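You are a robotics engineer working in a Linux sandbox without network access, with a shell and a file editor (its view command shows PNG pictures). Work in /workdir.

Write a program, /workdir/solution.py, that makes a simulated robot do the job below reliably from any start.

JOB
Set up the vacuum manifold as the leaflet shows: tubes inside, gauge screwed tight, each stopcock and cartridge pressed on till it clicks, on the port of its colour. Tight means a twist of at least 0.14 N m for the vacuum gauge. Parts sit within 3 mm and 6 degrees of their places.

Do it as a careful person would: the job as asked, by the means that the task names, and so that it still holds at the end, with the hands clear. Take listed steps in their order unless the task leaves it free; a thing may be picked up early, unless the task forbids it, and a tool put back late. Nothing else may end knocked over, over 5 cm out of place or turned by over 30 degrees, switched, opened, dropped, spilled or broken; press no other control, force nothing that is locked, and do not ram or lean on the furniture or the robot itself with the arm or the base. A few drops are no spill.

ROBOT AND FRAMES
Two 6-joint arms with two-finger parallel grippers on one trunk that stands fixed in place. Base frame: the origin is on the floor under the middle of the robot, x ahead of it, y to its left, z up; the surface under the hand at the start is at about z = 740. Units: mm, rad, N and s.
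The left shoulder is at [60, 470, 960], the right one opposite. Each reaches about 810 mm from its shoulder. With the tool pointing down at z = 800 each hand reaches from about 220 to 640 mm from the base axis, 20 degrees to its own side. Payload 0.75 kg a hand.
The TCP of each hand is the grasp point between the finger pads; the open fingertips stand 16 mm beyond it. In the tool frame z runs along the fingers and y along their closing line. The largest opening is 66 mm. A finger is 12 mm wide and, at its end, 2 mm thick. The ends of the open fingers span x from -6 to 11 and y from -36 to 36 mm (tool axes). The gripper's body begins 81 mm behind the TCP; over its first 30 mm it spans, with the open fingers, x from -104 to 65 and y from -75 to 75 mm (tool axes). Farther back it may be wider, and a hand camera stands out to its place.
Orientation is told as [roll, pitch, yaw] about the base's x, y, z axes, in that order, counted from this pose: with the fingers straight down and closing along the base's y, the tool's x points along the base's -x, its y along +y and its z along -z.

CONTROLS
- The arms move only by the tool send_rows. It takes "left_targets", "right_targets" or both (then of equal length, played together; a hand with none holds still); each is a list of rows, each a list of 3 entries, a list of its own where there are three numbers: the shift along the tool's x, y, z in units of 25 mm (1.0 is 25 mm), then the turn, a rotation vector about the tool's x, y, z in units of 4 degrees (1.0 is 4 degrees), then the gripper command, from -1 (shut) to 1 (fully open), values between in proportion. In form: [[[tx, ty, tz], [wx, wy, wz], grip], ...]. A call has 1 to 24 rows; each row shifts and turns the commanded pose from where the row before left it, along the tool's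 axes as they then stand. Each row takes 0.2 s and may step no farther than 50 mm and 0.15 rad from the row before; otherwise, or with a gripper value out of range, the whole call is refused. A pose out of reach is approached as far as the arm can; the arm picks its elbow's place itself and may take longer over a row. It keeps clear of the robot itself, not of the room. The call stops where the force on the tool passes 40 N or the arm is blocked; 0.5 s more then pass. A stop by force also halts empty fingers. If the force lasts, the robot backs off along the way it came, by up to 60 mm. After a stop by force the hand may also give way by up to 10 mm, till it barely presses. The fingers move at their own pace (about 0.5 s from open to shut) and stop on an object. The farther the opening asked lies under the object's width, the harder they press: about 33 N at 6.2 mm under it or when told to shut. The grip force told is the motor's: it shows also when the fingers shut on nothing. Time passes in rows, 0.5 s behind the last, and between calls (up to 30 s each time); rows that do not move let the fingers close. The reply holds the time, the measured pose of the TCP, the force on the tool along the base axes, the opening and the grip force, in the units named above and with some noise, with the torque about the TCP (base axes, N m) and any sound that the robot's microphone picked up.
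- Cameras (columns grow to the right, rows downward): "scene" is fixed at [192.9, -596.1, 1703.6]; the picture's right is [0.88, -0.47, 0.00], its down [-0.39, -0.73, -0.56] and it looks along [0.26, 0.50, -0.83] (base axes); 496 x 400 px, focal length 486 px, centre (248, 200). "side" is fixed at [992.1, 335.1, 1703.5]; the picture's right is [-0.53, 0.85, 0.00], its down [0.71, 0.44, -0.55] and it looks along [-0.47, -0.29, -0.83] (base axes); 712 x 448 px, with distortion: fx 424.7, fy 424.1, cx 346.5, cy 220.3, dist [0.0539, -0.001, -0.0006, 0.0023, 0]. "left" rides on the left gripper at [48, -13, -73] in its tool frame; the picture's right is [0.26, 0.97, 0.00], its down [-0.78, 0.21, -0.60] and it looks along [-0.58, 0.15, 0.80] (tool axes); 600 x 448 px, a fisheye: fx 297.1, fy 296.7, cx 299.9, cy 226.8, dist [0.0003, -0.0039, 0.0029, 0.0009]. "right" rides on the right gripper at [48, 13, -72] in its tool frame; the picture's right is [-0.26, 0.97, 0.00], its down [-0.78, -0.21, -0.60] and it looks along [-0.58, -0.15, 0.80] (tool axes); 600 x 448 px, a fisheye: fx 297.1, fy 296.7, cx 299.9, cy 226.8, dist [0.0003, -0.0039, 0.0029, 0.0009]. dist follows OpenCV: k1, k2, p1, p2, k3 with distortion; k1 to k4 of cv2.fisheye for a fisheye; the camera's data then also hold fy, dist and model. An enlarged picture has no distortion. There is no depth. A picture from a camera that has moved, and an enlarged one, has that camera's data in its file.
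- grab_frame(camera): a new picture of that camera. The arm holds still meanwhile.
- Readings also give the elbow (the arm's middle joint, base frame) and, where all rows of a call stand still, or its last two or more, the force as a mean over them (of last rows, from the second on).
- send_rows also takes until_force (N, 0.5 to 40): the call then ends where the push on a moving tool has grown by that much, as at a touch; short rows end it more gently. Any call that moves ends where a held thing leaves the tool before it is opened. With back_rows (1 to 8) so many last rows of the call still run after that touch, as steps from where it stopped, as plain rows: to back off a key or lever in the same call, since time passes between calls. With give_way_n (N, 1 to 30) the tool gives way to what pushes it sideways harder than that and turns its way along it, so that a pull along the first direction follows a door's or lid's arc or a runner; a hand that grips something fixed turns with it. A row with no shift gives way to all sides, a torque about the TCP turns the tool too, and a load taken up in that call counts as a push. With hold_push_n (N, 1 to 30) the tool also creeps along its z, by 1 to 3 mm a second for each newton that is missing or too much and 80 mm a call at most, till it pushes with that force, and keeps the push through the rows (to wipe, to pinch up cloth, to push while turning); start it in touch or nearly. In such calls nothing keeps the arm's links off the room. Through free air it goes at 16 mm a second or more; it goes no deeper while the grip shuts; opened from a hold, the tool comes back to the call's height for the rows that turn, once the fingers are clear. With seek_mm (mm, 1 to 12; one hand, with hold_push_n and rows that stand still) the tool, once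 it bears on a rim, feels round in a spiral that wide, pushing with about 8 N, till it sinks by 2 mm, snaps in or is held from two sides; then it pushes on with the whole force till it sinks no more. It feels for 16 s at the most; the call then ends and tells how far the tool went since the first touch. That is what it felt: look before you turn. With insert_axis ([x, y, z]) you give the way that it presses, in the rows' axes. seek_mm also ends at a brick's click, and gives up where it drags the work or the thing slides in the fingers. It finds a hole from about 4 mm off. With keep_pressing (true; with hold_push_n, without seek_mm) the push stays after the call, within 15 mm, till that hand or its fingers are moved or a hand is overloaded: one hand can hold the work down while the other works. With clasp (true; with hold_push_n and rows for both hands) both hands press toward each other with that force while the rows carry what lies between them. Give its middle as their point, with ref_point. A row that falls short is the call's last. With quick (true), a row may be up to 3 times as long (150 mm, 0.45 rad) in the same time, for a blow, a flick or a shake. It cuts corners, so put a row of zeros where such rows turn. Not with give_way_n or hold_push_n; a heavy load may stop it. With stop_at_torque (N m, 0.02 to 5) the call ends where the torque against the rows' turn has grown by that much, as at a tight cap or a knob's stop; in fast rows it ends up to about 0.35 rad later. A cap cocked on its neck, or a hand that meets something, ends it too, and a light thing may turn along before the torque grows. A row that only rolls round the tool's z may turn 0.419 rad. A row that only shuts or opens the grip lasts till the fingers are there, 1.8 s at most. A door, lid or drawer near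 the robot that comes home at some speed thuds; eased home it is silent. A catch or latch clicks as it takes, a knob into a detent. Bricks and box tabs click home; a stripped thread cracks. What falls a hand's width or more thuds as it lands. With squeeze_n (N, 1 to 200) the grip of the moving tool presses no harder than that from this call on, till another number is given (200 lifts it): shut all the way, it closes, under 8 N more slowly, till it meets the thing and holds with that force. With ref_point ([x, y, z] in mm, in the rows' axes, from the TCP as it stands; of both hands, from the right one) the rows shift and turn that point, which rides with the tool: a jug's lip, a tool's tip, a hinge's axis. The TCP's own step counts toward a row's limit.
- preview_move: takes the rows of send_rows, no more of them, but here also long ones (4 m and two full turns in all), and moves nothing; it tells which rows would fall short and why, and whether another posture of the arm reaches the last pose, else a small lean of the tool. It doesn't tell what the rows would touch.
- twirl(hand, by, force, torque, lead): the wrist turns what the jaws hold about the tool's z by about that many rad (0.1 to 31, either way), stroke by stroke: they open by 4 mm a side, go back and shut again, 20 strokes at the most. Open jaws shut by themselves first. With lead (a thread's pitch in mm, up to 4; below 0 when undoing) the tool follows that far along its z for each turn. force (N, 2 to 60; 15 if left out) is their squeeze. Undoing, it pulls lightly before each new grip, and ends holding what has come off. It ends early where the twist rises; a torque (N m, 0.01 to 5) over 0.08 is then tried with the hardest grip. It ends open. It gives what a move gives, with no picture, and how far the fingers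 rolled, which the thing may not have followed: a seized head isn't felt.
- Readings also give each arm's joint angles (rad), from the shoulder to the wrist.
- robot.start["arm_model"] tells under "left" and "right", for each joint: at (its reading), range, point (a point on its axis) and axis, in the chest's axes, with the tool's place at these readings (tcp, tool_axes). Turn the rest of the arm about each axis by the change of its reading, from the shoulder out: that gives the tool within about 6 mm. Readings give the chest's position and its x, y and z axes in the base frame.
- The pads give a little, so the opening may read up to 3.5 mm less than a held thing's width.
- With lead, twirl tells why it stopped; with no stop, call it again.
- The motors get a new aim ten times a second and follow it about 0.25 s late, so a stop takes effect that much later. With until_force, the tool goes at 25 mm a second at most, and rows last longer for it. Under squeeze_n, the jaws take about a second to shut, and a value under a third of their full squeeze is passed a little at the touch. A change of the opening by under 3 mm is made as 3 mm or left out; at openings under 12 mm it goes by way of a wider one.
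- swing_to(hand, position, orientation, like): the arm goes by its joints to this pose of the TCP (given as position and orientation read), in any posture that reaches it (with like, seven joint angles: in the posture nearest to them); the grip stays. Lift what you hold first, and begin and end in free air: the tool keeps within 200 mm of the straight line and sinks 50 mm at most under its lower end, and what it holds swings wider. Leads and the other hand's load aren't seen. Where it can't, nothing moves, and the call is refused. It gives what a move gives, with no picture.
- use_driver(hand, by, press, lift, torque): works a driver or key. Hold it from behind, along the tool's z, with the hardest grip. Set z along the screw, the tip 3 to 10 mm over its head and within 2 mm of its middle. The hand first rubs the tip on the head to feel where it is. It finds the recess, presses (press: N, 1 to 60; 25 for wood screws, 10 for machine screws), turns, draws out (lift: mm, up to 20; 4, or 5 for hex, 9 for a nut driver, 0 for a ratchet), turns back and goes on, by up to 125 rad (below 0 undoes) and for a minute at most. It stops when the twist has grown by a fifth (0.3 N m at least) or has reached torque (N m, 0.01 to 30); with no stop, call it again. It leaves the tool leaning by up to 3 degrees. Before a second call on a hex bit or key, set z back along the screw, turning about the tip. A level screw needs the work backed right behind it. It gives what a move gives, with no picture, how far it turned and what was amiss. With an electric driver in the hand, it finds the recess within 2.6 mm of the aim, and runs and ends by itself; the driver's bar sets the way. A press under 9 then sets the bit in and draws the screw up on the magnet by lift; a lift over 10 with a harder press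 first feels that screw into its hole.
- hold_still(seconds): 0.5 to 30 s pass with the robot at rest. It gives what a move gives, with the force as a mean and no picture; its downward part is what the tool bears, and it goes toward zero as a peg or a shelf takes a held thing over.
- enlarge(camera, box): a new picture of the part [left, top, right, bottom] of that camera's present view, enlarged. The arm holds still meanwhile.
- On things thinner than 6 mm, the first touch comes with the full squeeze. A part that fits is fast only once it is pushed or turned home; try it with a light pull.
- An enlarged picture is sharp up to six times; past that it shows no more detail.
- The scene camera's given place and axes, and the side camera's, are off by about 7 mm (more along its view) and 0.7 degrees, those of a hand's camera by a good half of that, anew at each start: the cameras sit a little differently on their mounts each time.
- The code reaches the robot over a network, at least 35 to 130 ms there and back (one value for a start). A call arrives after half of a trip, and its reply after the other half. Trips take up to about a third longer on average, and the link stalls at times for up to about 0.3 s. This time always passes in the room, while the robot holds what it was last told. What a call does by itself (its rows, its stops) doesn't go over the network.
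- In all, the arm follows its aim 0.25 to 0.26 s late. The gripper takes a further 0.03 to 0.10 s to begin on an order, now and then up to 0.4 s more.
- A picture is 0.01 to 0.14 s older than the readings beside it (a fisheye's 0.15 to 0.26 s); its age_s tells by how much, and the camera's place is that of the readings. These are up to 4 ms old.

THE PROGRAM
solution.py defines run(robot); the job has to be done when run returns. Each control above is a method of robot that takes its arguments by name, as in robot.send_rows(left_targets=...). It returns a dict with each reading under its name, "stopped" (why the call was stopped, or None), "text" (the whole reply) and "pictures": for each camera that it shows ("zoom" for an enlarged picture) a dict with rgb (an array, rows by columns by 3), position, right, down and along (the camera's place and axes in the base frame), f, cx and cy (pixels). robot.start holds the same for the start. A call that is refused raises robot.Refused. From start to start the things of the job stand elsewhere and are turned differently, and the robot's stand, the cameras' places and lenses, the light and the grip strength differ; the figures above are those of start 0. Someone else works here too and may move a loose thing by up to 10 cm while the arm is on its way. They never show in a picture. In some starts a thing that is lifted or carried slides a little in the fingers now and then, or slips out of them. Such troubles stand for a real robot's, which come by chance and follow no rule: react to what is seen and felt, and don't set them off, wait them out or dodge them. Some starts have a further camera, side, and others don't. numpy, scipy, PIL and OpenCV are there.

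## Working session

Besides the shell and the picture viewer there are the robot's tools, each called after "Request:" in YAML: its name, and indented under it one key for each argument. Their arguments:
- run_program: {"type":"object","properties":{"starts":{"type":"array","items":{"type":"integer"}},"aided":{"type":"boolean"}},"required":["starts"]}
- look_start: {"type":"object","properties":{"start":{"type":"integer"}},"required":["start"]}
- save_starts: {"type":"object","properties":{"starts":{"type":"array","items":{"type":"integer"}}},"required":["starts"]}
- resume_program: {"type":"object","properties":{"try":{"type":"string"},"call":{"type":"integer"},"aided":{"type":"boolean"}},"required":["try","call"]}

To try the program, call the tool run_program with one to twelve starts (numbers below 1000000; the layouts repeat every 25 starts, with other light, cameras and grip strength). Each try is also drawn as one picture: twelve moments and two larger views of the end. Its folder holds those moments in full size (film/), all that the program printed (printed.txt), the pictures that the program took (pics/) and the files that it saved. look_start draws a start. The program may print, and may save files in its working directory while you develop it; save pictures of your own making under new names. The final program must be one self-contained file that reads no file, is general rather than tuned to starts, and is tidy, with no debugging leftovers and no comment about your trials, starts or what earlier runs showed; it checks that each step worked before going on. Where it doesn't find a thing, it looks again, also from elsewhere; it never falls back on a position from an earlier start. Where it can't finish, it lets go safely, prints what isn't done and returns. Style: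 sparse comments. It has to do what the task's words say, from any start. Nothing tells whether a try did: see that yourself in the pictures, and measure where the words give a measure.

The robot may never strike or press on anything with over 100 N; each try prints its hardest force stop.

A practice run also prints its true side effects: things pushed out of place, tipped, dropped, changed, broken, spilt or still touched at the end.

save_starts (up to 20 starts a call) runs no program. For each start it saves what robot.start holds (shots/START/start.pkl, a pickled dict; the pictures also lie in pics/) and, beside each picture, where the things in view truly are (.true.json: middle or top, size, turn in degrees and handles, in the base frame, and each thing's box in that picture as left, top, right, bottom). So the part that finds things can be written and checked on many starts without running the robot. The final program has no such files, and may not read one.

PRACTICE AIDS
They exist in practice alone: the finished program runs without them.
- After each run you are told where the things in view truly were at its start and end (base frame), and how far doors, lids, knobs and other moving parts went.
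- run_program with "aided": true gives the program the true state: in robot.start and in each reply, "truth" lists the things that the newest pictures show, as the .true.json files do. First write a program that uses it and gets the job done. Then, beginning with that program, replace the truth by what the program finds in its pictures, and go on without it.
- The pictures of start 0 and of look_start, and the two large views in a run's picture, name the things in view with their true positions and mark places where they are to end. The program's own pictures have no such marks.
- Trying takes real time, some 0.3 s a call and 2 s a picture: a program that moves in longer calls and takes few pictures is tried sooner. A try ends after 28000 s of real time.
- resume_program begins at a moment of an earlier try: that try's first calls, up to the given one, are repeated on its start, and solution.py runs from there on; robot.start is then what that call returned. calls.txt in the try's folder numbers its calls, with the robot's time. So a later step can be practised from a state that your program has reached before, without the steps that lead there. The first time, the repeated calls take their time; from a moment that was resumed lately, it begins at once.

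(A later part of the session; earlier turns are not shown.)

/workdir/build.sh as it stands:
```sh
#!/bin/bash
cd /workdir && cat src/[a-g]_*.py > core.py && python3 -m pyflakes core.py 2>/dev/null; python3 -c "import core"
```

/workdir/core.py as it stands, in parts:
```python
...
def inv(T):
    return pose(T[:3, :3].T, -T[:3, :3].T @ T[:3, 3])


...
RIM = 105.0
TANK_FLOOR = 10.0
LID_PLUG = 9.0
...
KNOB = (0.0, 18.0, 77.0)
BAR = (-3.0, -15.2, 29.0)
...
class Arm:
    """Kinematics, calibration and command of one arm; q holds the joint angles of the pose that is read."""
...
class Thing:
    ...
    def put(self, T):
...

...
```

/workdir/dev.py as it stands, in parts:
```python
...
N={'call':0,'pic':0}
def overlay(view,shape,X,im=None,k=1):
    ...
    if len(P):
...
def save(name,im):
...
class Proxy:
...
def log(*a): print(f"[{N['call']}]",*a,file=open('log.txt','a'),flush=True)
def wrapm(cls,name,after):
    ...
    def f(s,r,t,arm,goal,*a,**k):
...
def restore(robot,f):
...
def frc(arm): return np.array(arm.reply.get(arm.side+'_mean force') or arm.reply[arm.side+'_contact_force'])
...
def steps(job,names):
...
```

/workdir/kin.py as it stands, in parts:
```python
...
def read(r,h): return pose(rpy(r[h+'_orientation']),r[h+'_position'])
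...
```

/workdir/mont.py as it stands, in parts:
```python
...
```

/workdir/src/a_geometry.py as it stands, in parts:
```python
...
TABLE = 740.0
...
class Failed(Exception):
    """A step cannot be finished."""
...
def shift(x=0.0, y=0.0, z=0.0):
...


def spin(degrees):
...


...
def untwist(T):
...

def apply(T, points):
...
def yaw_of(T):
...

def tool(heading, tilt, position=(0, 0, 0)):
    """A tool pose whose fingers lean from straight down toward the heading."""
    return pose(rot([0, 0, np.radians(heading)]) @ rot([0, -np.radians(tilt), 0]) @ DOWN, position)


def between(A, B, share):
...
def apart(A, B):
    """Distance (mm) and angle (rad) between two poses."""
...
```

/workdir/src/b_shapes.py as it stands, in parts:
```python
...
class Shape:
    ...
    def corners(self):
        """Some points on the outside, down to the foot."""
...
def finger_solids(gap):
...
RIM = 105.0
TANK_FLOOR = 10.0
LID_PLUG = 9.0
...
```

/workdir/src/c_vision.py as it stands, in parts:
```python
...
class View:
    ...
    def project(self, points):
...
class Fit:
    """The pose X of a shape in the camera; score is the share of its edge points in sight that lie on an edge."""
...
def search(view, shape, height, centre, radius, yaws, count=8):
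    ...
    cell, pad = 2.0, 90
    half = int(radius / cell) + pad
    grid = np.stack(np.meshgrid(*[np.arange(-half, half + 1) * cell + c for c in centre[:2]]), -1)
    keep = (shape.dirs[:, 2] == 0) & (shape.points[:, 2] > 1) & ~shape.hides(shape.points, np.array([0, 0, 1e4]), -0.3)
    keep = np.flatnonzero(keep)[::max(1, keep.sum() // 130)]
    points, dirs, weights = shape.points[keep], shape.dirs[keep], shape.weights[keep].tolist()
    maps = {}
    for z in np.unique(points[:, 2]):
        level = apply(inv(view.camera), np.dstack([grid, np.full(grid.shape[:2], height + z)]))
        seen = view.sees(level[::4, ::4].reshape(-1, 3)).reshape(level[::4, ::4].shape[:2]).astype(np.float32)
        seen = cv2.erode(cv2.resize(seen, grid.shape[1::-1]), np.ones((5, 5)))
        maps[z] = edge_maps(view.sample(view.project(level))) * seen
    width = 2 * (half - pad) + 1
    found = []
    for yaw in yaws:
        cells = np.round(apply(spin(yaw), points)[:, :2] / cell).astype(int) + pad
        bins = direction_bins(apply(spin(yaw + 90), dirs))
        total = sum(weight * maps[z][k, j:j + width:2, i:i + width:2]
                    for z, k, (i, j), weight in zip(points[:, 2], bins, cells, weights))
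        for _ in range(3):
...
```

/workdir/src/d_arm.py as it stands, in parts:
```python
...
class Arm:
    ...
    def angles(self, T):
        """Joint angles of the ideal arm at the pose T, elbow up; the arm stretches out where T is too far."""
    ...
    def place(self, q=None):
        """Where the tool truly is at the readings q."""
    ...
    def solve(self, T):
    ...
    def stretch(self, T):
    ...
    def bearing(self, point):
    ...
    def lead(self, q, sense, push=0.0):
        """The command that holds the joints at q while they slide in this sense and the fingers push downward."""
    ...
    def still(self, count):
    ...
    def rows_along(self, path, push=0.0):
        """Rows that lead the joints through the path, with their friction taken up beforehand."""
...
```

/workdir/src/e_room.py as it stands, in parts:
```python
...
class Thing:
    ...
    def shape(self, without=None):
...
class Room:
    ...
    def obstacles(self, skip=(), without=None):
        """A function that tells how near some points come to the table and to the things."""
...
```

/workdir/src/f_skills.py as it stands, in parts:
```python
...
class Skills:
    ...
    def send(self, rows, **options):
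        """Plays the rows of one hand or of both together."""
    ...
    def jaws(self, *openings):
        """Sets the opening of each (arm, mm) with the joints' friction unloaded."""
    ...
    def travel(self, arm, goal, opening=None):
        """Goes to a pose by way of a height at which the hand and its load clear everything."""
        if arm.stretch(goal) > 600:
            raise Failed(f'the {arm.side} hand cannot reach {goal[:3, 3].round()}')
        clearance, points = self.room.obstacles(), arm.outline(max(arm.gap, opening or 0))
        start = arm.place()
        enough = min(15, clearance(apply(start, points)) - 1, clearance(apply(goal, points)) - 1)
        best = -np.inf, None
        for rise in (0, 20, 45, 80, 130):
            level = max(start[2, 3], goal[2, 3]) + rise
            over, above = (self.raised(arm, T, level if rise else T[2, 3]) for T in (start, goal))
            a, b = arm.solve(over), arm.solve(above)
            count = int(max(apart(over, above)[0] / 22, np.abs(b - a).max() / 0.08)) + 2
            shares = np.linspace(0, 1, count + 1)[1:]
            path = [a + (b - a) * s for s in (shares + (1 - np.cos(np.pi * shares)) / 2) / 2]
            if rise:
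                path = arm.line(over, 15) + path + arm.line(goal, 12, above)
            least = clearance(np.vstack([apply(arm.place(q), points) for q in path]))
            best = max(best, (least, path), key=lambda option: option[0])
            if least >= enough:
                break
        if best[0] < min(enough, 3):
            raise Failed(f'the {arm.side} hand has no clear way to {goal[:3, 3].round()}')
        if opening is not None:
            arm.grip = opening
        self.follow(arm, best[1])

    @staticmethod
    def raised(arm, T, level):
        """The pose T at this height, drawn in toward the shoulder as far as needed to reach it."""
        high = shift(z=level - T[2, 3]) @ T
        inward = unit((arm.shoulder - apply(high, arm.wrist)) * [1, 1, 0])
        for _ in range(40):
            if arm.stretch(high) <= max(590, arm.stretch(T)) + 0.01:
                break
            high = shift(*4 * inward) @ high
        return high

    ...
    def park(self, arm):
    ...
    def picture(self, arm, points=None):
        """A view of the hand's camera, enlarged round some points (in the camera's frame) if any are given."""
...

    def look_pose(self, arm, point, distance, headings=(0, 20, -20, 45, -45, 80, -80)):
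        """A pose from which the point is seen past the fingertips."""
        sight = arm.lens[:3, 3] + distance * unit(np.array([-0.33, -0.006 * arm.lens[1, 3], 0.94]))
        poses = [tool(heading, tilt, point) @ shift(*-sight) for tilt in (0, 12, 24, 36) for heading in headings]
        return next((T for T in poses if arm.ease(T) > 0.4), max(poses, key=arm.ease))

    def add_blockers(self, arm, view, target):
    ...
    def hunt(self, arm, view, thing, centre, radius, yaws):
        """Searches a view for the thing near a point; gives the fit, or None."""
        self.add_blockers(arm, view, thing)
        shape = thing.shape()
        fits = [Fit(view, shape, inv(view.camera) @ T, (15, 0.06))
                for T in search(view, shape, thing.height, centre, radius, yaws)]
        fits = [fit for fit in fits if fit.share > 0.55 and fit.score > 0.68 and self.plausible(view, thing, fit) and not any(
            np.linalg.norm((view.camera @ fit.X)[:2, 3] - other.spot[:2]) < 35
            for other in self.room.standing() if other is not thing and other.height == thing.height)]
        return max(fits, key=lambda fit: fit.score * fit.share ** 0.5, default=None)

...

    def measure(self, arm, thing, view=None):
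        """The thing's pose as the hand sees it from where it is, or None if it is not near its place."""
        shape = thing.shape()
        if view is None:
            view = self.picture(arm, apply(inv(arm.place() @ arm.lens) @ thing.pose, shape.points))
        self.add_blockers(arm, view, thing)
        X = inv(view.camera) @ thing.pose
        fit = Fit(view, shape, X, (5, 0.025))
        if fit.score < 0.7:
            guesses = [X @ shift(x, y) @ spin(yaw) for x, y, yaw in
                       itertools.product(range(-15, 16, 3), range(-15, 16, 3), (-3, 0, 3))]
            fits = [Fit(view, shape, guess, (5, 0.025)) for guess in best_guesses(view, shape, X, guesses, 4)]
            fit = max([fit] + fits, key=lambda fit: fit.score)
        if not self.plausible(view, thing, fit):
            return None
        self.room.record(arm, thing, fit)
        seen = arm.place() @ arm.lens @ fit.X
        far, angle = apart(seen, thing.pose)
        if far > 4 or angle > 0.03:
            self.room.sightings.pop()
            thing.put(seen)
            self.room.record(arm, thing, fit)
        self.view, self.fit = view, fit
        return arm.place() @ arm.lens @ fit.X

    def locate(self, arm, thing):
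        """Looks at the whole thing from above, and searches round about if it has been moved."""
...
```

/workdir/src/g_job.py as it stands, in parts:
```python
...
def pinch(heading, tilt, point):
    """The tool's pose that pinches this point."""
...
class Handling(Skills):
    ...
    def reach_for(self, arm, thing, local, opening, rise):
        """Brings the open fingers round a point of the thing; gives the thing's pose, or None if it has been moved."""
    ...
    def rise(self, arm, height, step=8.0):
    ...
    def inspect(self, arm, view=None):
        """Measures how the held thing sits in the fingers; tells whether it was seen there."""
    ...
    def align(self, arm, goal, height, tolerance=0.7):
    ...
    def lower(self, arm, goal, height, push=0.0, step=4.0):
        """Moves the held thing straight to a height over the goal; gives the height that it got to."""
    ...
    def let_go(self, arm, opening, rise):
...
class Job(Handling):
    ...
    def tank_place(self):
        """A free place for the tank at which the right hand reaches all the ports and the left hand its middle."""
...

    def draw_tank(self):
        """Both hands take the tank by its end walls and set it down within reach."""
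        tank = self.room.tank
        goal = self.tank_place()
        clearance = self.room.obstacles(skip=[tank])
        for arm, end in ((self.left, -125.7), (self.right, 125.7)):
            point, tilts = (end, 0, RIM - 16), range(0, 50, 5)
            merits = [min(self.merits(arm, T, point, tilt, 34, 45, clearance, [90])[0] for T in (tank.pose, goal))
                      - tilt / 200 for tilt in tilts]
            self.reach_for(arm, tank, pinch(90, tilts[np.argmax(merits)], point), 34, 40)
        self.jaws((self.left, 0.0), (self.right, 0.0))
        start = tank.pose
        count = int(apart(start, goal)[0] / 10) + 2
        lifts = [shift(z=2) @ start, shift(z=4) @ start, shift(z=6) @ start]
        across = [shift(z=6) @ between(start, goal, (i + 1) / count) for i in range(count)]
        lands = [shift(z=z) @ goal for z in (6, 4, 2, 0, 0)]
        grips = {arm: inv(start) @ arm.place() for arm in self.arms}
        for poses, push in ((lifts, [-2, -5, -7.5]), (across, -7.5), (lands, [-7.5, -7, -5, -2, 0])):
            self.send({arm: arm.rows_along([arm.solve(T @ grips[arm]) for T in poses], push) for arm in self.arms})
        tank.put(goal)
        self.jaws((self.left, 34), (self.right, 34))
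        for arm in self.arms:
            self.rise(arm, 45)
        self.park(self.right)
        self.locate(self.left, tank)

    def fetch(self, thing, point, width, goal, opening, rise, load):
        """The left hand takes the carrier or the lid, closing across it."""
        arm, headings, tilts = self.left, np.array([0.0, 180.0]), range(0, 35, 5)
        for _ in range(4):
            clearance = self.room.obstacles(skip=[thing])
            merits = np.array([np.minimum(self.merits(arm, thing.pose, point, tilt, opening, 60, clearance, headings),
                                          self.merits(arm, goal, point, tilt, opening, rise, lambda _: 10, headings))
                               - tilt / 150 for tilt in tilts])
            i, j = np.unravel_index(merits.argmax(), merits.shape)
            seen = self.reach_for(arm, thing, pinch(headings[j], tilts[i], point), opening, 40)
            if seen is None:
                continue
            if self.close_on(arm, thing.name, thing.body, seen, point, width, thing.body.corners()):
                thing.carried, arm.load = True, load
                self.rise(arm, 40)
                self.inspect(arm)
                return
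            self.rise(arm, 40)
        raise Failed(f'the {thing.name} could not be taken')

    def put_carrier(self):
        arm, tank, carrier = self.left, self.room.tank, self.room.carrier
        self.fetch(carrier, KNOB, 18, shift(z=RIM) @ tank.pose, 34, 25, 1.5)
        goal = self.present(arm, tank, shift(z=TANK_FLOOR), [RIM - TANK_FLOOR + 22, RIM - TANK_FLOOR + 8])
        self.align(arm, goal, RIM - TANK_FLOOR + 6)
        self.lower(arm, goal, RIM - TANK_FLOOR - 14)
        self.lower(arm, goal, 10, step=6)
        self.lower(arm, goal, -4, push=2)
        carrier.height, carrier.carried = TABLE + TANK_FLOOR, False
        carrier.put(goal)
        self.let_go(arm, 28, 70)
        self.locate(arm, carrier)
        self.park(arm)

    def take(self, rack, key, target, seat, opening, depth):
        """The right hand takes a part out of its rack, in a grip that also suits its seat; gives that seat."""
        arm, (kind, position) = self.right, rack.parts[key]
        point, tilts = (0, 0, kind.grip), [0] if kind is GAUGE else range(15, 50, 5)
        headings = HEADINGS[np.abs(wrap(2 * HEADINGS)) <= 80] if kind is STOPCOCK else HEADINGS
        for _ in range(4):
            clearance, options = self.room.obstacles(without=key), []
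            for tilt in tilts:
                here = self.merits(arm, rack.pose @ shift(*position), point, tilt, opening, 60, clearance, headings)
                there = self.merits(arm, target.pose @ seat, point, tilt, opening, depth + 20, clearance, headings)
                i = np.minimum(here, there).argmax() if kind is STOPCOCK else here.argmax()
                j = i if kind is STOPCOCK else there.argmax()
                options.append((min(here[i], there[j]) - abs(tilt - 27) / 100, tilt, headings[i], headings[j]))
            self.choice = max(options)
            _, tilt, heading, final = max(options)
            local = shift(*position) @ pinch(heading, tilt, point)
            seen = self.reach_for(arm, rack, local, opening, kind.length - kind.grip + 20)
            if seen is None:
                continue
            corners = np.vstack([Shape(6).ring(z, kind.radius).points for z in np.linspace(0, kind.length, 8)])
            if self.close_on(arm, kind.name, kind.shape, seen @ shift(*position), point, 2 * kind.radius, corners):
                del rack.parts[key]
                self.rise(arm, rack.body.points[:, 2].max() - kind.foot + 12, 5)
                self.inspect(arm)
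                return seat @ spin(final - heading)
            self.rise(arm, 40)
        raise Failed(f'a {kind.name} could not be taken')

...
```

View /workdir/start0/pics/000_scene.png

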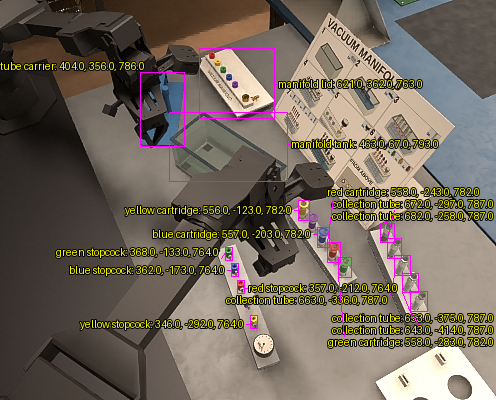

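```bash
cd /workdir; cat > solution.py <<'E'
import sys; sys.path.insert(0,'/workdir')
from dev import *
def run(robot):
    job=restore(robot,'/workdir/runs/012_start0/ck_prepare.pkl'); self=job
    def st(tag):
        for a in job.arms: log(tag,a.side,a.place()[:3,3],'aim-read',a.aim[:3,3]-a.reading[:3,3],'F',frc(a),'T',np.array(a.reply[a.side+'_wrist_torque'])*10,'str %.0f'%a.stretch(a.place()),'gap',a.gap)
    tank = self.room.tank
    goal = self.tank_place()
    for arm, end,tilt in ((self.left, -125.7,10), (self.right, 125.7,35)):
        self.reach_for(arm, tank, pinch(90, tilt, (end, 0, RIM - 16)), 34, 40)
    self.jaws((self.left, 0.0), (self.right, 0.0)); st('grip')
    start = tank.pose
    grips = {arm: inv(start) @ arm.place() for arm in self.arms}
    def go(poses,push,tag):
        self.send({arm: arm.rows_along([arm.solve(T @ grips[arm]) for T in poses], push)+arm.still(2) for arm in self.arms}); st(tag)
    try:
        go([shift(z=z)@start for z in (2,4,6)],[-2,-5,-7.5],'lift')
        for k in range(5):
            go([shift(z=6)@between(start,goal,(k+(i+1)/6)/5) for i in range(6)],-7.5,'across%d'%k)
        go([shift(z=z)@goal for z in (6,4,2,0,0)],[-7.5,-7,-5,-2,0],'land')
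    except Failed as e:
        log(e); st('stop')
E
echo
```

```text
(no output)
```

Request:
resume_program:
  try: "012_start0"
  call: 34

```text
start 0: the program ran to its end; ended at 111 s after 23 calls; force stops 0; side effects: sp tank is still touched; picture: runs/013_start0/film.png
truly, at the start (base frame, mm): manifold tank middle [463.0, 67.0, 793.0], turned -68.0 degrees; tube carrier middle [404.0, 356.0, 786.0], turned -118.0 degrees; manifold lid middle [621.0, 362.0, 763.0], turned -88.0 degrees; collection tube middle [682.0, -258.0, 787.0], turned -104.0 degrees; collection tube middle [672.0, -297.0, 787.0], turned -104.0 degrees; collection tube middle [663.0, -336.0, 787.0], turned -104.0 degrees; collection tube middle [653.0, -375.0, 787.0], turned -104.0 degrees; collection tube middle [643.0, -414.0, 787.0], turned -104.0 degrees; red stopcock middle [357.0, -212.0, 764.0], turned -98.0 degrees; red cartridge middle [558.0, -243.0, 782.0], turned -89.0 degrees; yellow stopcock middle [346.0, -292.0, 764.0], turned -98.0 degrees; yellow cartridge middle [556.0, -123.0, 782.0], turned -89.0 degrees; green stopcock middle [368.0, -133.0, 764.0], turned -98.0 degrees; green cartridge middle [558.0, -283.0, 782.0], turned -89.0 degrees; blue stopcock middle [362.0, -173.0, 764.0], turned -98.0 degrees; blue cartridge middle [557.0, -203.0, 782.0], turned -89.0 degrees
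truly, at the end (base frame, mm): manifold tank middle [316.0, 50.0, 793.0], turned -80.0 degrees; tube carrier middle [404.0, 356.0, 786.0], turned -118.0 degrees; manifold lid middle [621.0, 362.0, 763.0], turned -88.0 degrees; collection tube middle [682.0, -258.0, 787.0], turned -104.0 degrees; collection tube middle [672.0, -297.0, 787.0], turned -104.0 degrees; collection tube middle [663.0, -336.0, 787.0], turned -104.0 degrees; collection tube middle [653.0, -375.0, 787.0], turned -104.0 degrees; collection tube middle [643.0, -414.0, 787.0], turned -104.0 degrees; red stopcock middle [357.0, -212.0, 764.0], turned -98.0 degrees; red cartridge middle [558.0, -243.0, 782.0], turned -89.0 degrees; yellow stopcock middle [346.0, -292.0, 764.0], turned -98.0 degrees; yellow cartridge middle [556.0, -123.0, 782.0], turned -89.0 degrees; green stopcock middle [368.0, -133.0, 764.0], turned -98.0 degrees; green cartridge middle [558.0, -283.0, 782.0], turned -89.0 degrees; blue stopcock middle [362.0, -173.0, 764.0], turned -98.0 degrees; blue cartridge middle [557.0, -203.0, 782.0], turned -89.0 degrees
```

```bash
cd /workdir; cat > lg.sh <<'E'
#!/bin/bash
# usage: lg.sh [run prefix] [width]
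d=$(ls -d /workdir/runs/${1:-}* | tail -1)
sed 's/ bias.*//; s/array//g; s/  */ /g; s/\[ /[/g; s/ \]/]/g' $d/log.txt | cut -c1-${2:-200}
E
chmod +x lg.sh; ./lg.sh | tail -22
```

```text
[45] measure right tank (([465.5, 66.1, 741.6]), -69.2, 'lean 0.7') sc 0.79 sh 0.45 n 172 d [0.2 -1.7 1.9] [0.4 -0.7 -0.8] 0.1s
[46] slide right [507.7 -52. 838.5] miss [0.2 -1.1 -0.5] 0.3 deg gap 34.0 str 510 q5 0.58
[47] slide right [507.7 -52. 838.5] miss [0.3 -1. -0.5] 0.3 deg gap 34.0 str 510 q5 0.58
[48] slide right [507.7 -52. 838.5] miss [0.2 -1. -0.5] 0.2 deg gap 34.0 str 510 q5 0.58
[49] slide right [507.7 -52. 838.5] miss [0.1 -0.7 0.2] 0.3 deg gap 34.0 str 510 q5 0.58
[50] jaws [('left', 0.0, 7.8, 33.1, ([419.3, 184.1, 838.3])), ('right', 0.0, 7.8, 33.0, ([508. , -52.5, 838.9]))]
[50] grip left [419.3 184.1 838.3] aim-read [3.6 -1.9 11.5] F [3.2 -4.4 -0.1] T [3.8 1.2 0.3] str 445 gap 7.8
[50] grip right [508. -52.5 838.9] aim-read [3.3 2.9 16.9] F [0.2 0.5 -0.] T [2. -3.2 1.] str 510 gap 7.8
[51] lift left [418.8 184.6 841.8] aim-read [10.9 -9.1 40.] F [1.9 -1.7 -20.6] T [0.5 -3.1 -0.1] str 447 gap 7.8
[51] lift right [507.6 -51.8 840.6] aim-read [10.8 9.5 63.9] F [9.5 11.4 -15.9] T [-1. 6.1 -1.1] str 511 gap 7.8
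[52] across0 left [394.1 183. 841.3] aim-read [8.1 -8.2 34.9] F [13. -12.6 -16.9] T [5.4 1.8 1.4] str 428 gap 7.8
[52] across0 right [474.1 -56.3 839.3] aim-read [6.8 9.3 56.4] F [19.1 21.5 -16.7] T [-0.1 4.6 -1.5] str 487 gap 7.8
[53] across1 left [370. 181.1 842.3] aim-read [7.3 -8.1 31.7] F [11.8 -13.4 -16.9] T [6.2 2.5 0.1] str 413 gap 7.8
[53] across1 right [439. -61.2 840.2] aim-read [7. 8.1 50.6] F [14.2 19.7 -16.5] T [1.6 1.1 -1.5] str 465 gap 7.8
[54] across2 left [346.2 178.6 844.] aim-read [6.3 -7.8 28.2] F [10.2 -12.7 -15.7] T [5.9 1.8 1.] str 396 gap 7.8
[54] across2 right [405.7 -65.7 844.8] aim-read [5.6 7.9 42.1] F [10.7 15.8 -16.6] T [0.4 2. -1.4] str 445 gap 7.8
[55] across3 left [322.1 176.3 843.9] aim-read [5.5 -7.7 26.5] F [8.8 -11.5 -16.] T [1.6 -0.2 -0.5] str 382 gap 7.8
[55] across3 right [372.4 -69.9 845.2] aim-read [4.1 7.7 38.2] F [9.1 14.9 -17.6] T [0.5 -1.5 0.8] str 428 gap 7.8
[56] across4 left [297.3 173.6 844.2] aim-read [5.5 -7.5 24.6] F [8.6 -12.7 -15.5] T [4.6 2. 1.8] str 369 gap 7.8
[56] across4 right [337.6 -73.5 844.9] aim-read [4.1 7.1 35.4] F [7.6 14.8 -16.6] T [2.6 2. -0.2] str 413 gap 7.8
[57] land left [296.9 173.7 839.] aim-read [2.9 -2.4 7.2] F [2.7 -5.8 -0.6] T [5.2 4.1 0.5] str 367 gap 7.8
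[57] land right [335.5 -74.2 839.8] aim-read [3.4 2.7 9.6] F [-0.1 3. -0.3] T [-4. 0.6 -2.6] str 410 gap 7.8
```

View /workdir/runs/013_start0/film.png

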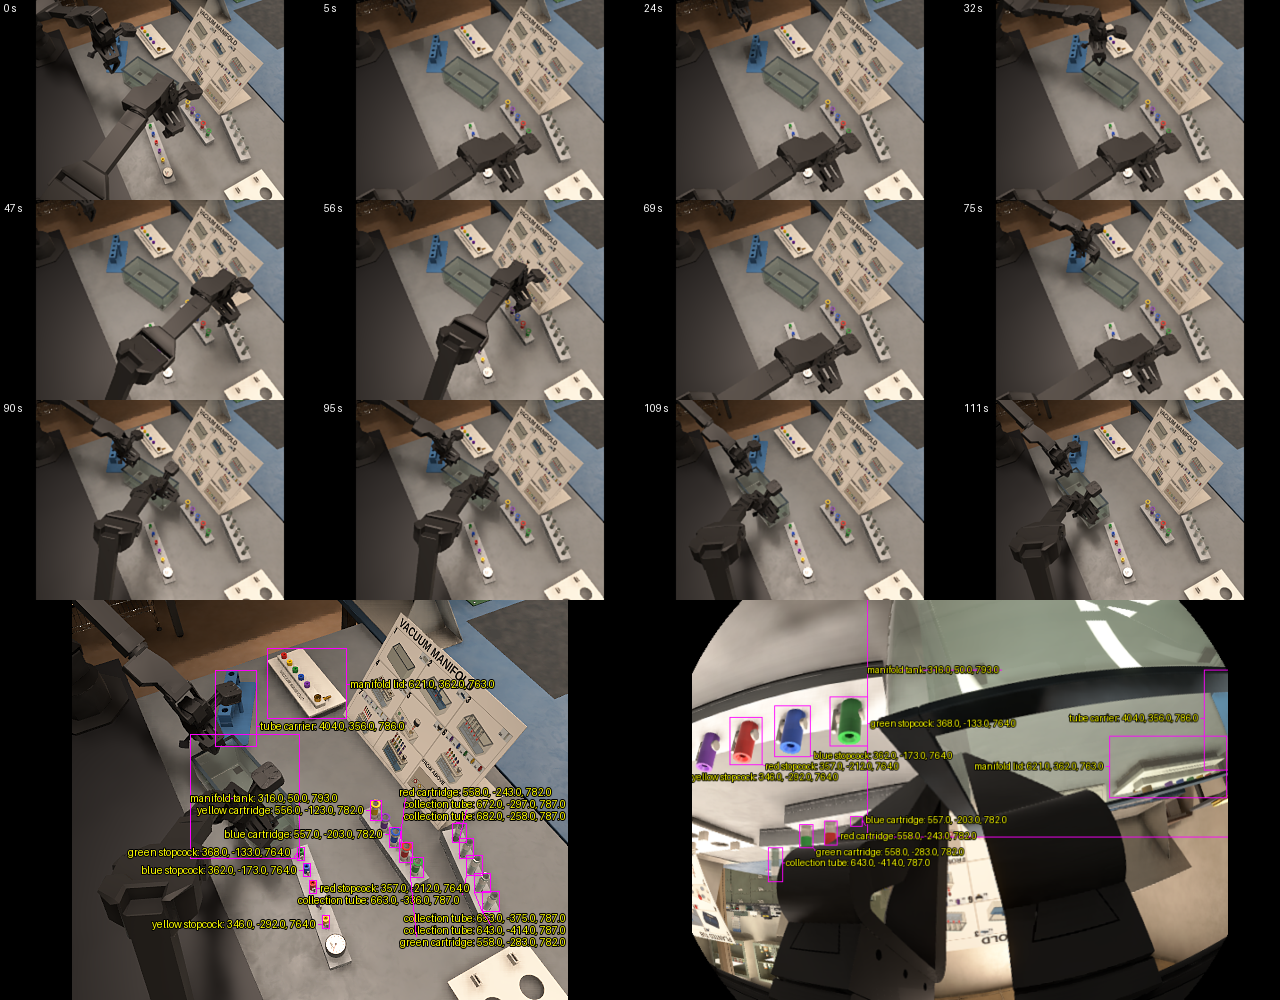

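```bash
cd /workdir; python3 - <<'E'
s=open('src/g_job.py').read()
a=s.index("    def draw_tank(self):"); b=s.index("    def fetch(self")
s=s[:a]+'''    def grip_tank(self, goal):
        """Both hands take the tank by its end walls; tells whether they hold it."""
        tank = self.room.tank
        clearance, tilts = self.room.obstacles(skip=[tank]), range(0, 50, 5)
        for arm, end in ((self.left, -125.7), (self.right, 125.7)):
            point = (end, 0, RIM - 16)
            # Near full stretch the joints' friction reads as a large force.
            merits = [min(0.5, *(self.merits(arm, T, point, tilt, 34, 45, clearance, [90])[0] for T in (tank.pose, goal)))
                      - max(arm.stretch(tank.pose @ pinch(90, tilt, point)) - 470, 0) / 200 - tilt / 400 for tilt in tilts]
            if self.reach_for(arm, tank, pinch(90, tilts[np.argmax(merits)], point), 34, 40) is None:
                return False
        self.jaws((self.left, 0.0), (self.right, 0.0))
        return all(4 < arm.gap < 13 for arm in self.arms)

    def carry_tank(self, goal):
        tank = self.room.tank
        grips = {arm: inv(tank.pose) @ arm.place() for arm in self.arms}
        for _ in range(8):
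            start = tank.pose
            count = int(max(apart(start, goal)[0], 130 * apart(start, goal)[1]) / 5) + 2
            poses = [shift(z=z) @ start for z in (2, 4, 6)]
            poses += [shift(z=6) @ between(start, goal, (i + 1) / count) for i in range(count)]
            poses += [shift(z=z) @ goal for z in (6, 4, 2, 0, 0)]
            push = [-2, -5, -7] + [-7] * count + [-7, -6.5, -5, -2, 0]
            try:
                self.send({arm: arm.rows_along([arm.solve(T @ grips[arm]) for T in poses], push) for arm in self.arms})
            except Stopped:
                pass
            tank.put(between(*(arm.place() @ inv(grips[arm]) for arm in self.arms), 0.5))
            if apart(tank.pose, goal)[0] < 12 or min(arm.gap for arm in self.arms) < 4:
                return

    def draw_tank(self):
        """Moves the tank to where the right hand can work on all of it."""
        tank = self.room.tank
        for _ in range(4):
            goal = self.tank_place()
            if apart(tank.pose, goal)[0] < 20 and apart(tank.pose, goal)[1] < 0.2:
                return
            if self.grip_tank(goal):
                self.carry_tank(goal)
            self.jaws((self.left, 34), (self.right, 34))
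            for arm in self.arms:
                self.rise(arm, 45)
            self.park(self.right)
            self.locate(self.left, tank)

'''+s[b:]
open('src/g_job.py','w').write(s)
E
./build.sh; cat > solution.py <<'E'
import sys; sys.path.insert(0,'/workdir')
from dev import *
def run(robot):
    job=restore(robot,'/workdir/runs/012_start0/ck_prepare.pkl')
    steps(job,['draw_tank','put_carrier','put_tube:0'])
E
```

```text
(no output)
```

Request:
resume_program:
  try: "012_start0"
  call: 34

```text
start 0: the program ran to its end; ended at 217 s after 77 calls; force stops 0; side effects: none; picture: runs/014_start0/film.png
truly, at the start (base frame, mm): manifold tank middle [463.0, 67.0, 793.0], turned -68.0 degrees; tube carrier middle [404.0, 356.0, 786.0], turned -118.0 degrees; manifold lid middle [621.0, 362.0, 763.0], turned -88.0 degrees; collection tube middle [682.0, -258.0, 787.0], turned -104.0 degrees; collection tube middle [672.0, -297.0, 787.0], turned -104.0 degrees; collection tube middle [663.0, -336.0, 787.0], turned -104.0 degrees; collection tube middle [653.0, -375.0, 787.0], turned -104.0 degrees; collection tube middle [643.0, -414.0, 787.0], turned -104.0 degrees; red stopcock middle [357.0, -212.0, 764.0], turned -98.0 degrees; red cartridge middle [558.0, -243.0, 782.0], turned -89.0 degrees; yellow stopcock middle [346.0, -292.0, 764.0], turned -98.0 degrees; yellow cartridge middle [556.0, -123.0, 782.0], turned -89.0 degrees; green stopcock middle [368.0, -133.0, 764.0], turned -98.0 degrees; green cartridge middle [558.0, -283.0, 782.0], turned -89.0 degrees; blue stopcock middle [362.0, -173.0, 764.0], turned -98.0 degrees; blue cartridge middle [557.0, -203.0, 782.0], turned -89.0 degrees
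truly, at the end (base frame, mm): manifold tank middle [319.0, 50.0, 793.0], turned -80.0 degrees; tube carrier middle [319.0, 52.0, 794.0], turned -80.0 degrees; manifold lid middle [621.0, 362.0, 763.0], turned -88.0 degrees; collection tube middle [682.0, -258.0, 787.0], turned -104.0 degrees; collection tube middle [672.0, -297.0, 787.0], turned -104.0 degrees; collection tube middle [662.0, -336.0, 787.0], turned -104.0 degrees; collection tube middle [652.0, -375.0, 787.0], turned -104.0 degrees; collection tube middle [286.0, 149.0, 794.0], turned -44.0 degrees; red stopcock middle [357.0, -212.0, 764.0], turned -98.0 degrees; red cartridge middle [558.0, -243.0, 782.0], turned -89.0 degrees; yellow stopcock middle [346.0, -292.0, 764.0], turned -98.0 degrees; yellow cartridge middle [556.0, -123.0, 782.0], turned -89.0 degrees; green stopcock middle [368.0, -133.0, 764.0], turned -98.0 degrees; green cartridge middle [558.0, -283.0, 782.0], turned -89.0 degrees; blue stopcock middle [362.0, -173.0, 764.0], turned -98.0 degrees; blue cartridge middle [557.0, -203.0, 782.0], turned -89.0 degrees
```

```bash
cd /workdir; ./lg.sh | tail -n +14
```

```text
[46] slide right [501.9 -53.1 837.7] miss [0.1 0.6 -2.] 0.3 deg gap 34.0 str 481 q5 0.41
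[47] jaws [('left', 0.0, 7.8, 33.2, ([416.4, 184.8, 837.9])), ('right', 0.0, 7.8, 32.5, ([502.1, -53.4, 835.4]))]
[50] jaws [('left', 34, 33.8, 0.0, ([296.1, 174.7, 838.2])), ('right', 34, 33.8, 0.0, ([332.8, -73.9, 836.]))]
[51] slide left [296.1 174.7 883.2] miss [-0.4 0.4 -0.1] 0.3 deg gap 33.8 str 395 q5 1.00
[52] slide right [332.8 -73.9 881.] miss [-0. -0.6 -2.2] 0.5 deg gap 33.8 str 399 q5 0.77
[54] travel right [330.1 -422.7 989.8] miss [0.2 0.1 1.5] 0.5 deg gap 33.8 str 361 q5 1.33
[55] travel left [280.9 43.7 974.5] miss [0.7 1. -0.8] 0.2 deg gap 65.7 str 526 q5 1.46
[56] measure left tank (([319.8, 49.9, 740.6]), -80.0, 'lean 0.2') sc 0.99 sh 0.80 n 475 d [0.6 0.2 0.7] [0.1 0.2 0.] 0.1s
[56] tank_place [320. 50. 740.] -80.0 1.1s
[56] checkpoint draw_tank
[56] ===== put_carrier
[58] travel left [421.7 347.9 868.4] miss [-0.4 -0.5 -0.1] 0.5 deg gap 65.7 str 397 q5 0.97
[59] measure left tube carrier (([405.7, 356.8, 740.5]), -118.5, 'lean 0.1') sc 0.89 sh 0.72 n 347 d [0.6 -1.2 1.2] [0.2 -0.2 0.1] 0.1s
[60] slide left [421.5 348.3 865.6] miss [-0.2 0.7 -0.8] 0.3 deg gap 33.8 str 395 q5 0.95
[61] slide left [421.5 348.3 829.6] miss [-0.6 1. -1.1] 0.4 deg gap 33.8 str 387 q5 0.85
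[62] measure left tube carrier (([405.2, 356.9, 739.9]), -118.6, 'lean 0.2') sc 0.83 sh 0.59 n 268 d [0.3 -0.5 0.1] [0.3 -0.1 -0.1] 0.1s
[63] jaws [('left', 0.0, 17.0, 32.4, ([420.2, 349.4, 828.4]))]
[64] slide left [420.2 349.4 868.4] miss [0.4 0.3 1.5] 0.3 deg gap 17.0 str 395 q5 0.98
[65] inspect tube carrier True sc 0.89 sh 0.49 n 231 pinch [-0.6 0.3 10.9] tip d [0.1 -0.4 -0.6] rot [0.5 0.1 0.4] lean 0.2 gap 17.0 0.0s
[67] travel left [336.8 53.9 955.3] miss [1.1 0.2 2.7] 0.7 deg gap 17.0 str 538 q5 1.45
[68] inspect tube carrier True sc 0.90 sh 0.48 n 238 pinch [-0.6 0.1 11.3] tip d [-0.1 -0. 0.4] rot [-0.1 -0.1 -0.] lean 0.7 gap 17.0 0.0s
[69] measure left tank (([320. , 50.5, 740.5]), -79.9, 'lean 0.3') sc 1.00 sh 0.16 n 112 d [-0.5 0.8 0.2] [-0.1 0.3 0.1] 0.1s
[70] slide left [337.9 53.9 941.8] miss [0.4 -0.5 1.6] 0.7 deg gap 17.0 str 535 q5 1.42
[71] inspect tube carrier True sc 0.85 sh 0.48 n 224 pinch [-0.7 0.1 11.3] tip d [-0. 0.1 0.1] rot [-0.1 0. -0.] lean 0.2 gap 17.0 0.0s
[72] measure left tank (([319.7, 50.3, 740.5]), -79.9, 'lean 0.2') sc 1.00 sh 0.16 n 107 d [-0.1 -0.2 0.1] [0. 0.2 0.] 0.1s
[73] slide left [337.3 53.8 939.9] miss [0.5 0.3 1.2] 0.4 deg gap 17.0 str 534 q5 1.42
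[74] slide left [337.3 53.8 939.9] miss [0.1 0.7 -0.5] 0.3 deg gap 17.0 str 534 q5 1.42
[75] slide left [337.3 53.8 939.9] miss [0.1 0.6 -0.3] 0.2 deg gap 17.0 str 534 q5 1.42
[76] slide left [337.3 53.8 939.9] miss [0.5 0.3 1.6] 0.2 deg gap 17.0 str 534 q5 1.42
[77] lower to 81.0 push 0 got [-0.2 0.8 83.6] [0.1 -0. -0.3] F [1.5 -3.7 -1.1] gap 17.0
[78] lower to 10 push 0 got [0.6 2. 13.4] [0.2 -0.1 -0.2] F [3.1 -5.8 0.1] gap 17.0
[79] lower to -4 push 2 got [-0.4 1.1 -3.4] [0. 0.2 -0.2] F [7.6 -9.8 5.7] gap 17.0
[80] jaws [('left', 0.0, 17.0, 33.5, ([338. , 54.7, 836.1]))]
[81] jaws [('left', 28, 27.9, 0.1, ([338.3, 54.5, 838.]))]
[82] slide left [338.3 54.5 908.] miss [-0.3 0.3 -2.7] 0.5 deg gap 27.9 str 526 q5 1.35
[83] travel left [281.1 43.1 976.7] miss [1.5 0.3 -0.3] 0.3 deg gap 65.9 str 528 q5 1.48
[84] measure left tube carrier (([319.9, 51.1, 747.6]), -80.1, 'lean 0.1') sc 0.97 sh 0.94 n 476 d [-0.8 0. -2.9] [-0.1 0.1 -0.3] 0.1s
[85] travel left [330.1 423.3 989.8] miss [0.9 0.2 1.4] 0.1 deg gap 65.9 str 359 q5 1.31
[85] checkpoint put_carrier
[85] ===== put_tube:0
[86] travel right [640. -416.6 858.8] miss [-0.1 -0.7 -2.2] 0.4 deg gap 65.7 str 484 q5 0.62
[87] measure right tube rack (([666.3, -335.3, 739.6]), -103.9, 'lean 0.2') sc 0.81 sh 0.73 n 557 d [-0.3 1.7 0.8] [0.2 0.4 0.] 0.1s
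[88] slide right [640.8 -417.7 854.6] miss [0.2 -0.7 -0.9] 0.2 deg gap 26.9 str 484 q5 0.61
[89] slide right [640.8 -417.7 823.6] miss [-0.8 -0.5 -2.2] 0.2 deg gap 26.9 str 481 q5 0.56
[90] measure right tube rack (([665.8, -335. , 738.8]), -103.8, 'lean 0.1') sc 0.90 sh 0.41 n 386 d [-0. -0.5 -0.8] [0.2 0.1 0.1] 0.1s
[91] jaws [('right', 0.0, 14.7, 33.3, ([640.5, -417.8, 821.6]))]
[92] slide right [640.5 -417.8 861.1] miss [-0.7 -0.2 -3.3] 0.4 deg gap 14.7 str 484 q5 0.63
[93] inspect tube True sc 0.80 sh 0.77 n 114 pinch [-2.6 -0.3 11.2] tip d [-2.5 -0. 0.8] rot [-0.1 -0.8 0.3] lean 0.7 gap 14.7 0.0s
[93] took ('tube', 4) (0.342928148937786, 40, 140.0, -180.0) 0.5s
[95] travel right [289.6 138.3 936.5] miss [0.9 0.1 0.] 0.2 deg gap 14.7 str 565 q5 0.94
[96] inspect tube True sc 0.81 sh 0.79 n 117 pinch [-2. -0.1 9.9] tip d [0.5 0.6 -1.2] rot [-0.1 -0.2 0.4] lean 0.4 gap 14.7 0.2s
[97] measure right tube carrier (([320.7, 51.3, 747.8]), -79.8, 'lean 0.4') sc 0.93 sh 0.39 n 201 d [0.2 0.3 -0.6] [0.2 0.3 0.3] 0.1s
[98] slide right [289.3 139. 883.8] miss [1.7 0.2 0.1] 0.3 deg gap 14.7 str 554 q5 0.83
[99] inspect tube True sc 0.82 sh 0.79 n 121 pinch [-1.8 -0.1 9.7] tip d [1.1 0.2 -1.] rot [-0. 1. 0.1] lean 1.0 gap 14.7 0.2s
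[100] measure right tube carrier (([320.6, 51.4, 747.8]), -79.7, 'lean 0.3') sc 0.95 sh 0.40 n 207 d [-0.3 0.2 -0.6] [0.2 0.3 0.3] 0.1s
[101] slide right [289.1 139.2 880.5] miss [0.7 -0.6 -3.9] 0.6 deg gap 14.7 str 552 q5 0.79
[102] slide right [289.1 139.2 880.5] miss [-0.5 -0.9 -4.4] 0.5 deg gap 14.7 str 552 q5 0.79
[103] slide right [289.1 139.2 880.5] miss [-1.1 0.1 -2.9] 0.3 deg gap 14.7 str 552 q5 0.79
[104] slide right [289.1 139.2 880.5] miss [0.1 0.4 -2.2] 0.1 deg gap 14.7 str 552 q5 0.79
[105] slide right [289.1 139.2 880.5] miss [0. 0.1 -2.3] 0.2 deg gap 14.7 str 552 q5 0.79
[106] slide right [289.1 139.2 880.5] miss [0.2 -0.1 -2.1] 0.2 deg gap 14.7 str 552 q5 0.79
[107] lower to 31.0 push 0 got [-0.5 2.2 35.9] [0.3 0. 0.1] F [5.4 8.3 0.2] gap 14.7
[108] lower to 10 push 0 got [-0.4 0.5 14.] [0.2 0.1 0.2] F [-6.9 -11.7 -0.6] gap 14.7
[109] jaws [('right', 0.0, 14.7, 33.2, ([288.8, 139. , 842.6]))]
[110] jaws [('right', 22, 21.8, 0.1, ([288.9, 139. , 842.7]))]
[111] slide right [288.9 139. 902.7] miss [0. -0.5 -4.] 0.7 deg gap 21.8 str 555 q5 0.85
[111] checkpoint put_tube0
[111] calib left [0.1 0.2 -0.3 0.3 0.2 -0.4] [2.8 -0.1 -1.5] [0.2 0.2 -1.2]
[111] calib right [0.1 0.1 -0.2 -0.7 -0.9 -0.5] [3.3 2. -0.3] [-0. 0.1 -1.3]
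[111] thing tank [320.5 50.6 740.9 -79.8 740.]
[111] thing tube carrier [320.5 51.2 748.3 -79.9 750.]
[111] thing lid [623.5 363.6 740.6 -88.3 740.]
[111] thing stopcock rack [360.2 -209.1 739.9 -98.1 740.]
[111] thing cartridge rack [560.1 -202.3 739.8 -89.3 740.]
[111] thing tube rack [666.2 -335.4 739.3 -104. 740.]
```

```bash
cd /workdir; sed -i 's/^TANK_FLOOR = 10.0/TANK_FLOOR = 8.0/' src/b_shapes.py; d=runs/014_start0/ov; python3 mont.py $d/069* $d/071* $d/090* $d/093* $d/099* $d/100* -o tmp/a.png -c 3 -s 450
```

```text
(no output)
```

View /workdir/tmp/a.png

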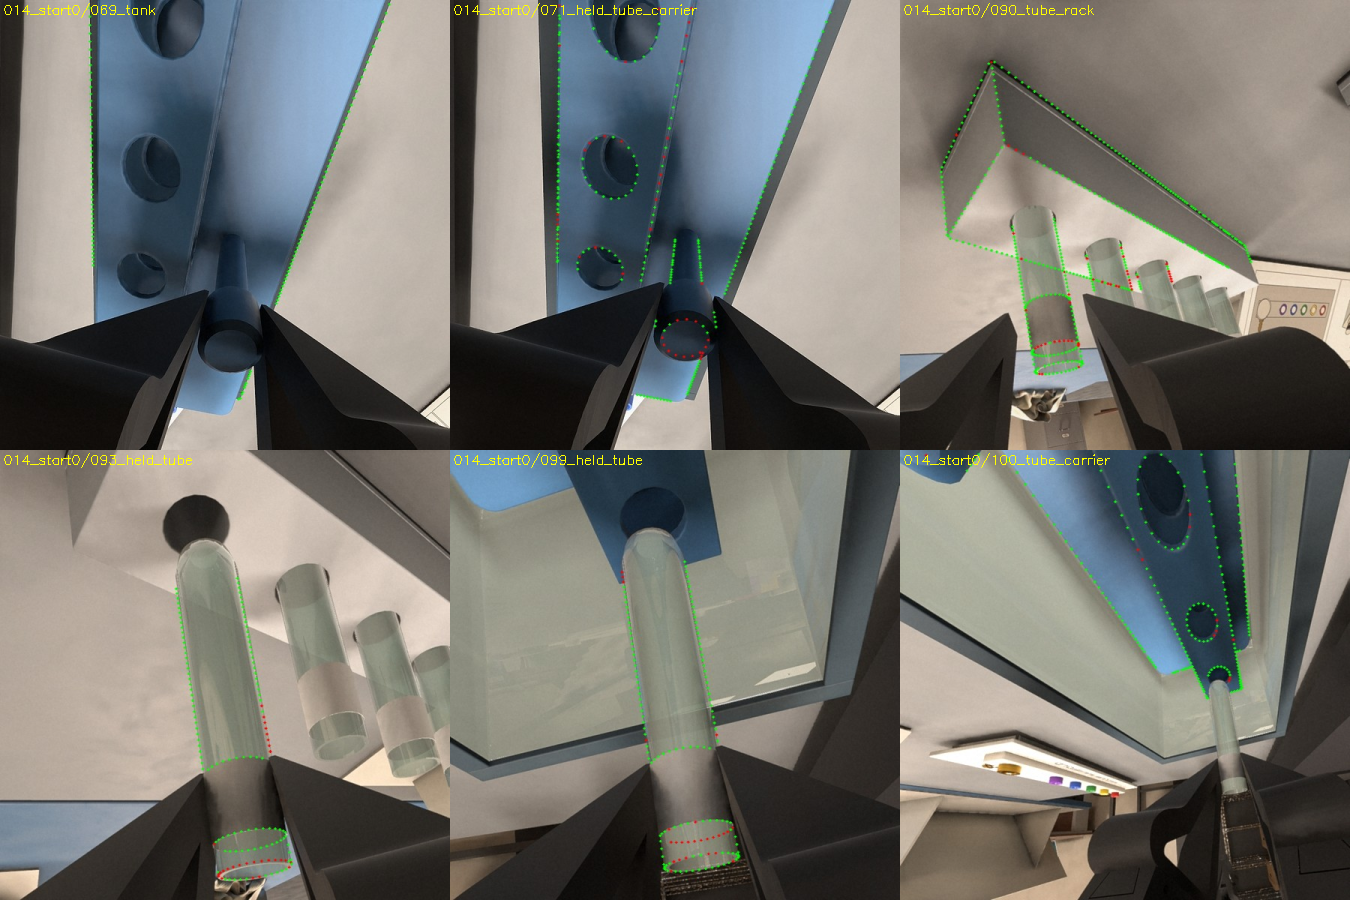

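```bash
cd /workdir; python3 - <<'E'
s=open('src/g_job.py').read()
a=s.index("    def put_carrier(self):"); b=s.index("    def take(self")
s=s[:a]+'''    def watch(self):
        """Where the tank is for the left hand, from one picture of the right camera that also shows what is held."""
        arm, tank = self.left, self.room.tank
        here = arm.place() @ arm.held.pose
        X = inv(self.right.place() @ self.right.lens)
        view = self.picture(self.right, apply(X, np.vstack([apply(here, arm.held.corners), apply(tank.pose, tank.body.corners())])))
        view.blockers.append((finger_solids(arm.gap), X @ arm.place(), 3.0))
        held = Fit(view, arm.held.shape, X @ here, (3, 0.01))
        if self.measure(self.right, tank, view, [(arm.held.cover, held.X, 1.0)]) is None:
            return None
        if held.score < 0.6:
            return tank.pose
        return level(here @ inv(held.X) @ self.fit.X)

    def hover(self, thing, seat):
        """Brings what the left hand holds just over the tank's rim; gives the pose of its seat."""
        arm, tank, height = self.left, self.room.tank, RIM - seat
        for _ in range(3):
            self.travel(self.right, self.look_pose(self.right, apply(tank.pose, [60, 0, RIM]), 300, (30, 20)))
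            before = tank.pose
            self.travel(arm, shift(z=RIM + 16) @ before @ inv(arm.held.pose))
            self.inspect(arm)
            seen = self.watch()
            if seen is not None and apart(seen, before)[0] < 12:
                self.align(arm, shift(z=seat) @ seen, height + 8)
                closer = self.watch()
                goal = shift(z=seat) @ (seen if closer is None else closer)
                self.align(arm, goal, height + 6)
                return goal
            self.park(arm)
            self.locate(self.right, tank)
        raise Failed(f'the {thing.name} could not be brought over the tank')

    def put_carrier(self):
        arm, tank, carrier = self.left, self.room.tank, self.room.carrier
        self.fetch(carrier, KNOB, 18, shift(z=RIM) @ tank.pose, 34, 25, 1.5)
        goal = self.hover(carrier, TANK_FLOOR)
        self.lower(arm, goal, RIM - TANK_FLOOR - 14)
        self.lower(arm, goal, 10, step=6)
        self.lower(arm, goal, -3, push=2)
        carrier.height, carrier.carried = TABLE + TANK_FLOOR, False
        carrier.put(goal)
        self.let_go(arm, 28, 70)
        self.locate(arm, carrier)
        self.park(arm)

    def put_lid(self):
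        arm, tank, lid = self.left, self.room.tank, self.room.lid
        self.fetch(lid, BAR, 29.5, shift(z=RIM) @ tank.pose, 46, 25, 5.0)
        goal = self.hover(lid, RIM - LID_PLUG)
        self.lower(arm, goal, -3, push=1, step=2)
        self.watch()
        lid.height, lid.carried = TABLE + RIM - LID_PLUG, False
        lid.put(goal)
        self.let_go(arm, 44, 50)
        self.locate(arm, lid)
        self.park(arm)

'''+s[b:]
open('src/g_job.py','w').write(s)
s=open('src/f_skills.py').read()
s=s.replace("def look_pose(self, arm, point, distance, headings=(0, 20, -20, 45, -45, 80, -80)):","def look_pose(self, arm, point, distance, tilts=(0, 12, 24, 36)):")
s=s.replace("        poses = [tool(heading, tilt, point) @ shift(*-sight) for tilt in (0, 12, 24, 36) for heading in headings]",
"""        headings = (0, 20, -20, 45, -45, 80, -80) if tilts[0] == 0 else arm.bearing(point) + np.array([-15, 0, 15])
        poses = [tool(heading, tilt, point) @ shift(*-sight) for tilt in tilts for heading in headings]""")
s=s.replace("def measure(self, arm, thing, view=None):","def measure(self, arm, thing, view=None, blockers=()):")
s=s.replace("""        self.add_blockers(arm, view, thing)
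        X = inv(view.camera) @ thing.pose""","""        self.add_blockers(arm, view, thing)
        view.blockers += blockers
        X = inv(view.camera) @ thing.pose""")
open('src/f_skills.py','w').write(s)
s=open('src/a_geometry.py').read()
s=s.replace("def tool(heading","def level(T):\n    return shift(*T[:3, 3]) @ spin(yaw_of(T))\n\n\ndef tool(heading")
open('src/a_geometry.py','w').write(s)
s=open('src/f_skills.py').read()
s=s.replace("level = max(start[2, 3], goal[2, 3]) + rise","top = max(start[2, 3], goal[2, 3]) + rise").replace("level if rise else","top if rise else").replace("def raised(arm, T, level):","def raised(arm, T, height):").replace("shift(z=level - T[2, 3])","shift(z=height - T[2, 3])")
open('src/f_skills.py','w').write(s)
s=open('src/c_vision.py').read()
s=s.replace("level = apply(inv(view.camera)","plane = apply(inv(view.camera)").replace("level[::4, ::4]","plane[::4, ::4]").replace("view.project(level)","view.project(plane)")
open('src/c_vision.py','w').write(s)
s=open('dev.py').read()
s+='''
_l=Arm.learn
def l2(s):
    print(s.side,s.load,*s.q,*s.sense,*(s.angles(s.aim)-s.lead(s.q,0*s.sense)+s.bias),file=open('learn.txt','a')); _l(s)
Arm.learn=l2
def a_watch(s,r,t):
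    arm=s.left; fs=[f for f in N['fits'] if f.shape is arm.held.shape]; f=fs[-1]
    log('watch held sc %.2f n %d'%(f.score,f.count),'FAIL' if r is None else (untwist(inv(r)@arm.place()@arm.held.pose)*[1,1,1,57,57,57],'vs tank',untwist(inv(s.room.tank.pose)@r)*[1,1,1,57,57,57]))
    save('watch',overlay(f.view,f.shape,f.X,overlay(s.view,s.room.tank.shape(),s.fit.X)))
wrapm(Job,'watch',a_watch)
'''
open('dev.py','w').write(s)
E
./build.sh; cat > solution.py <<'E'
import sys; sys.path.insert(0,'/workdir')
from dev import *
def run(robot):
    job=restore(robot,'/workdir/runs/014_start0/ck_put_tube0.pkl')
    job.room.carrier.height=job.room.carrier.spot[4]=748.
    steps(job,['put_tube:1','put_tube:2','put_tube:3','put_tube:4','put_lid'])
E
```

```text
(no output)
```

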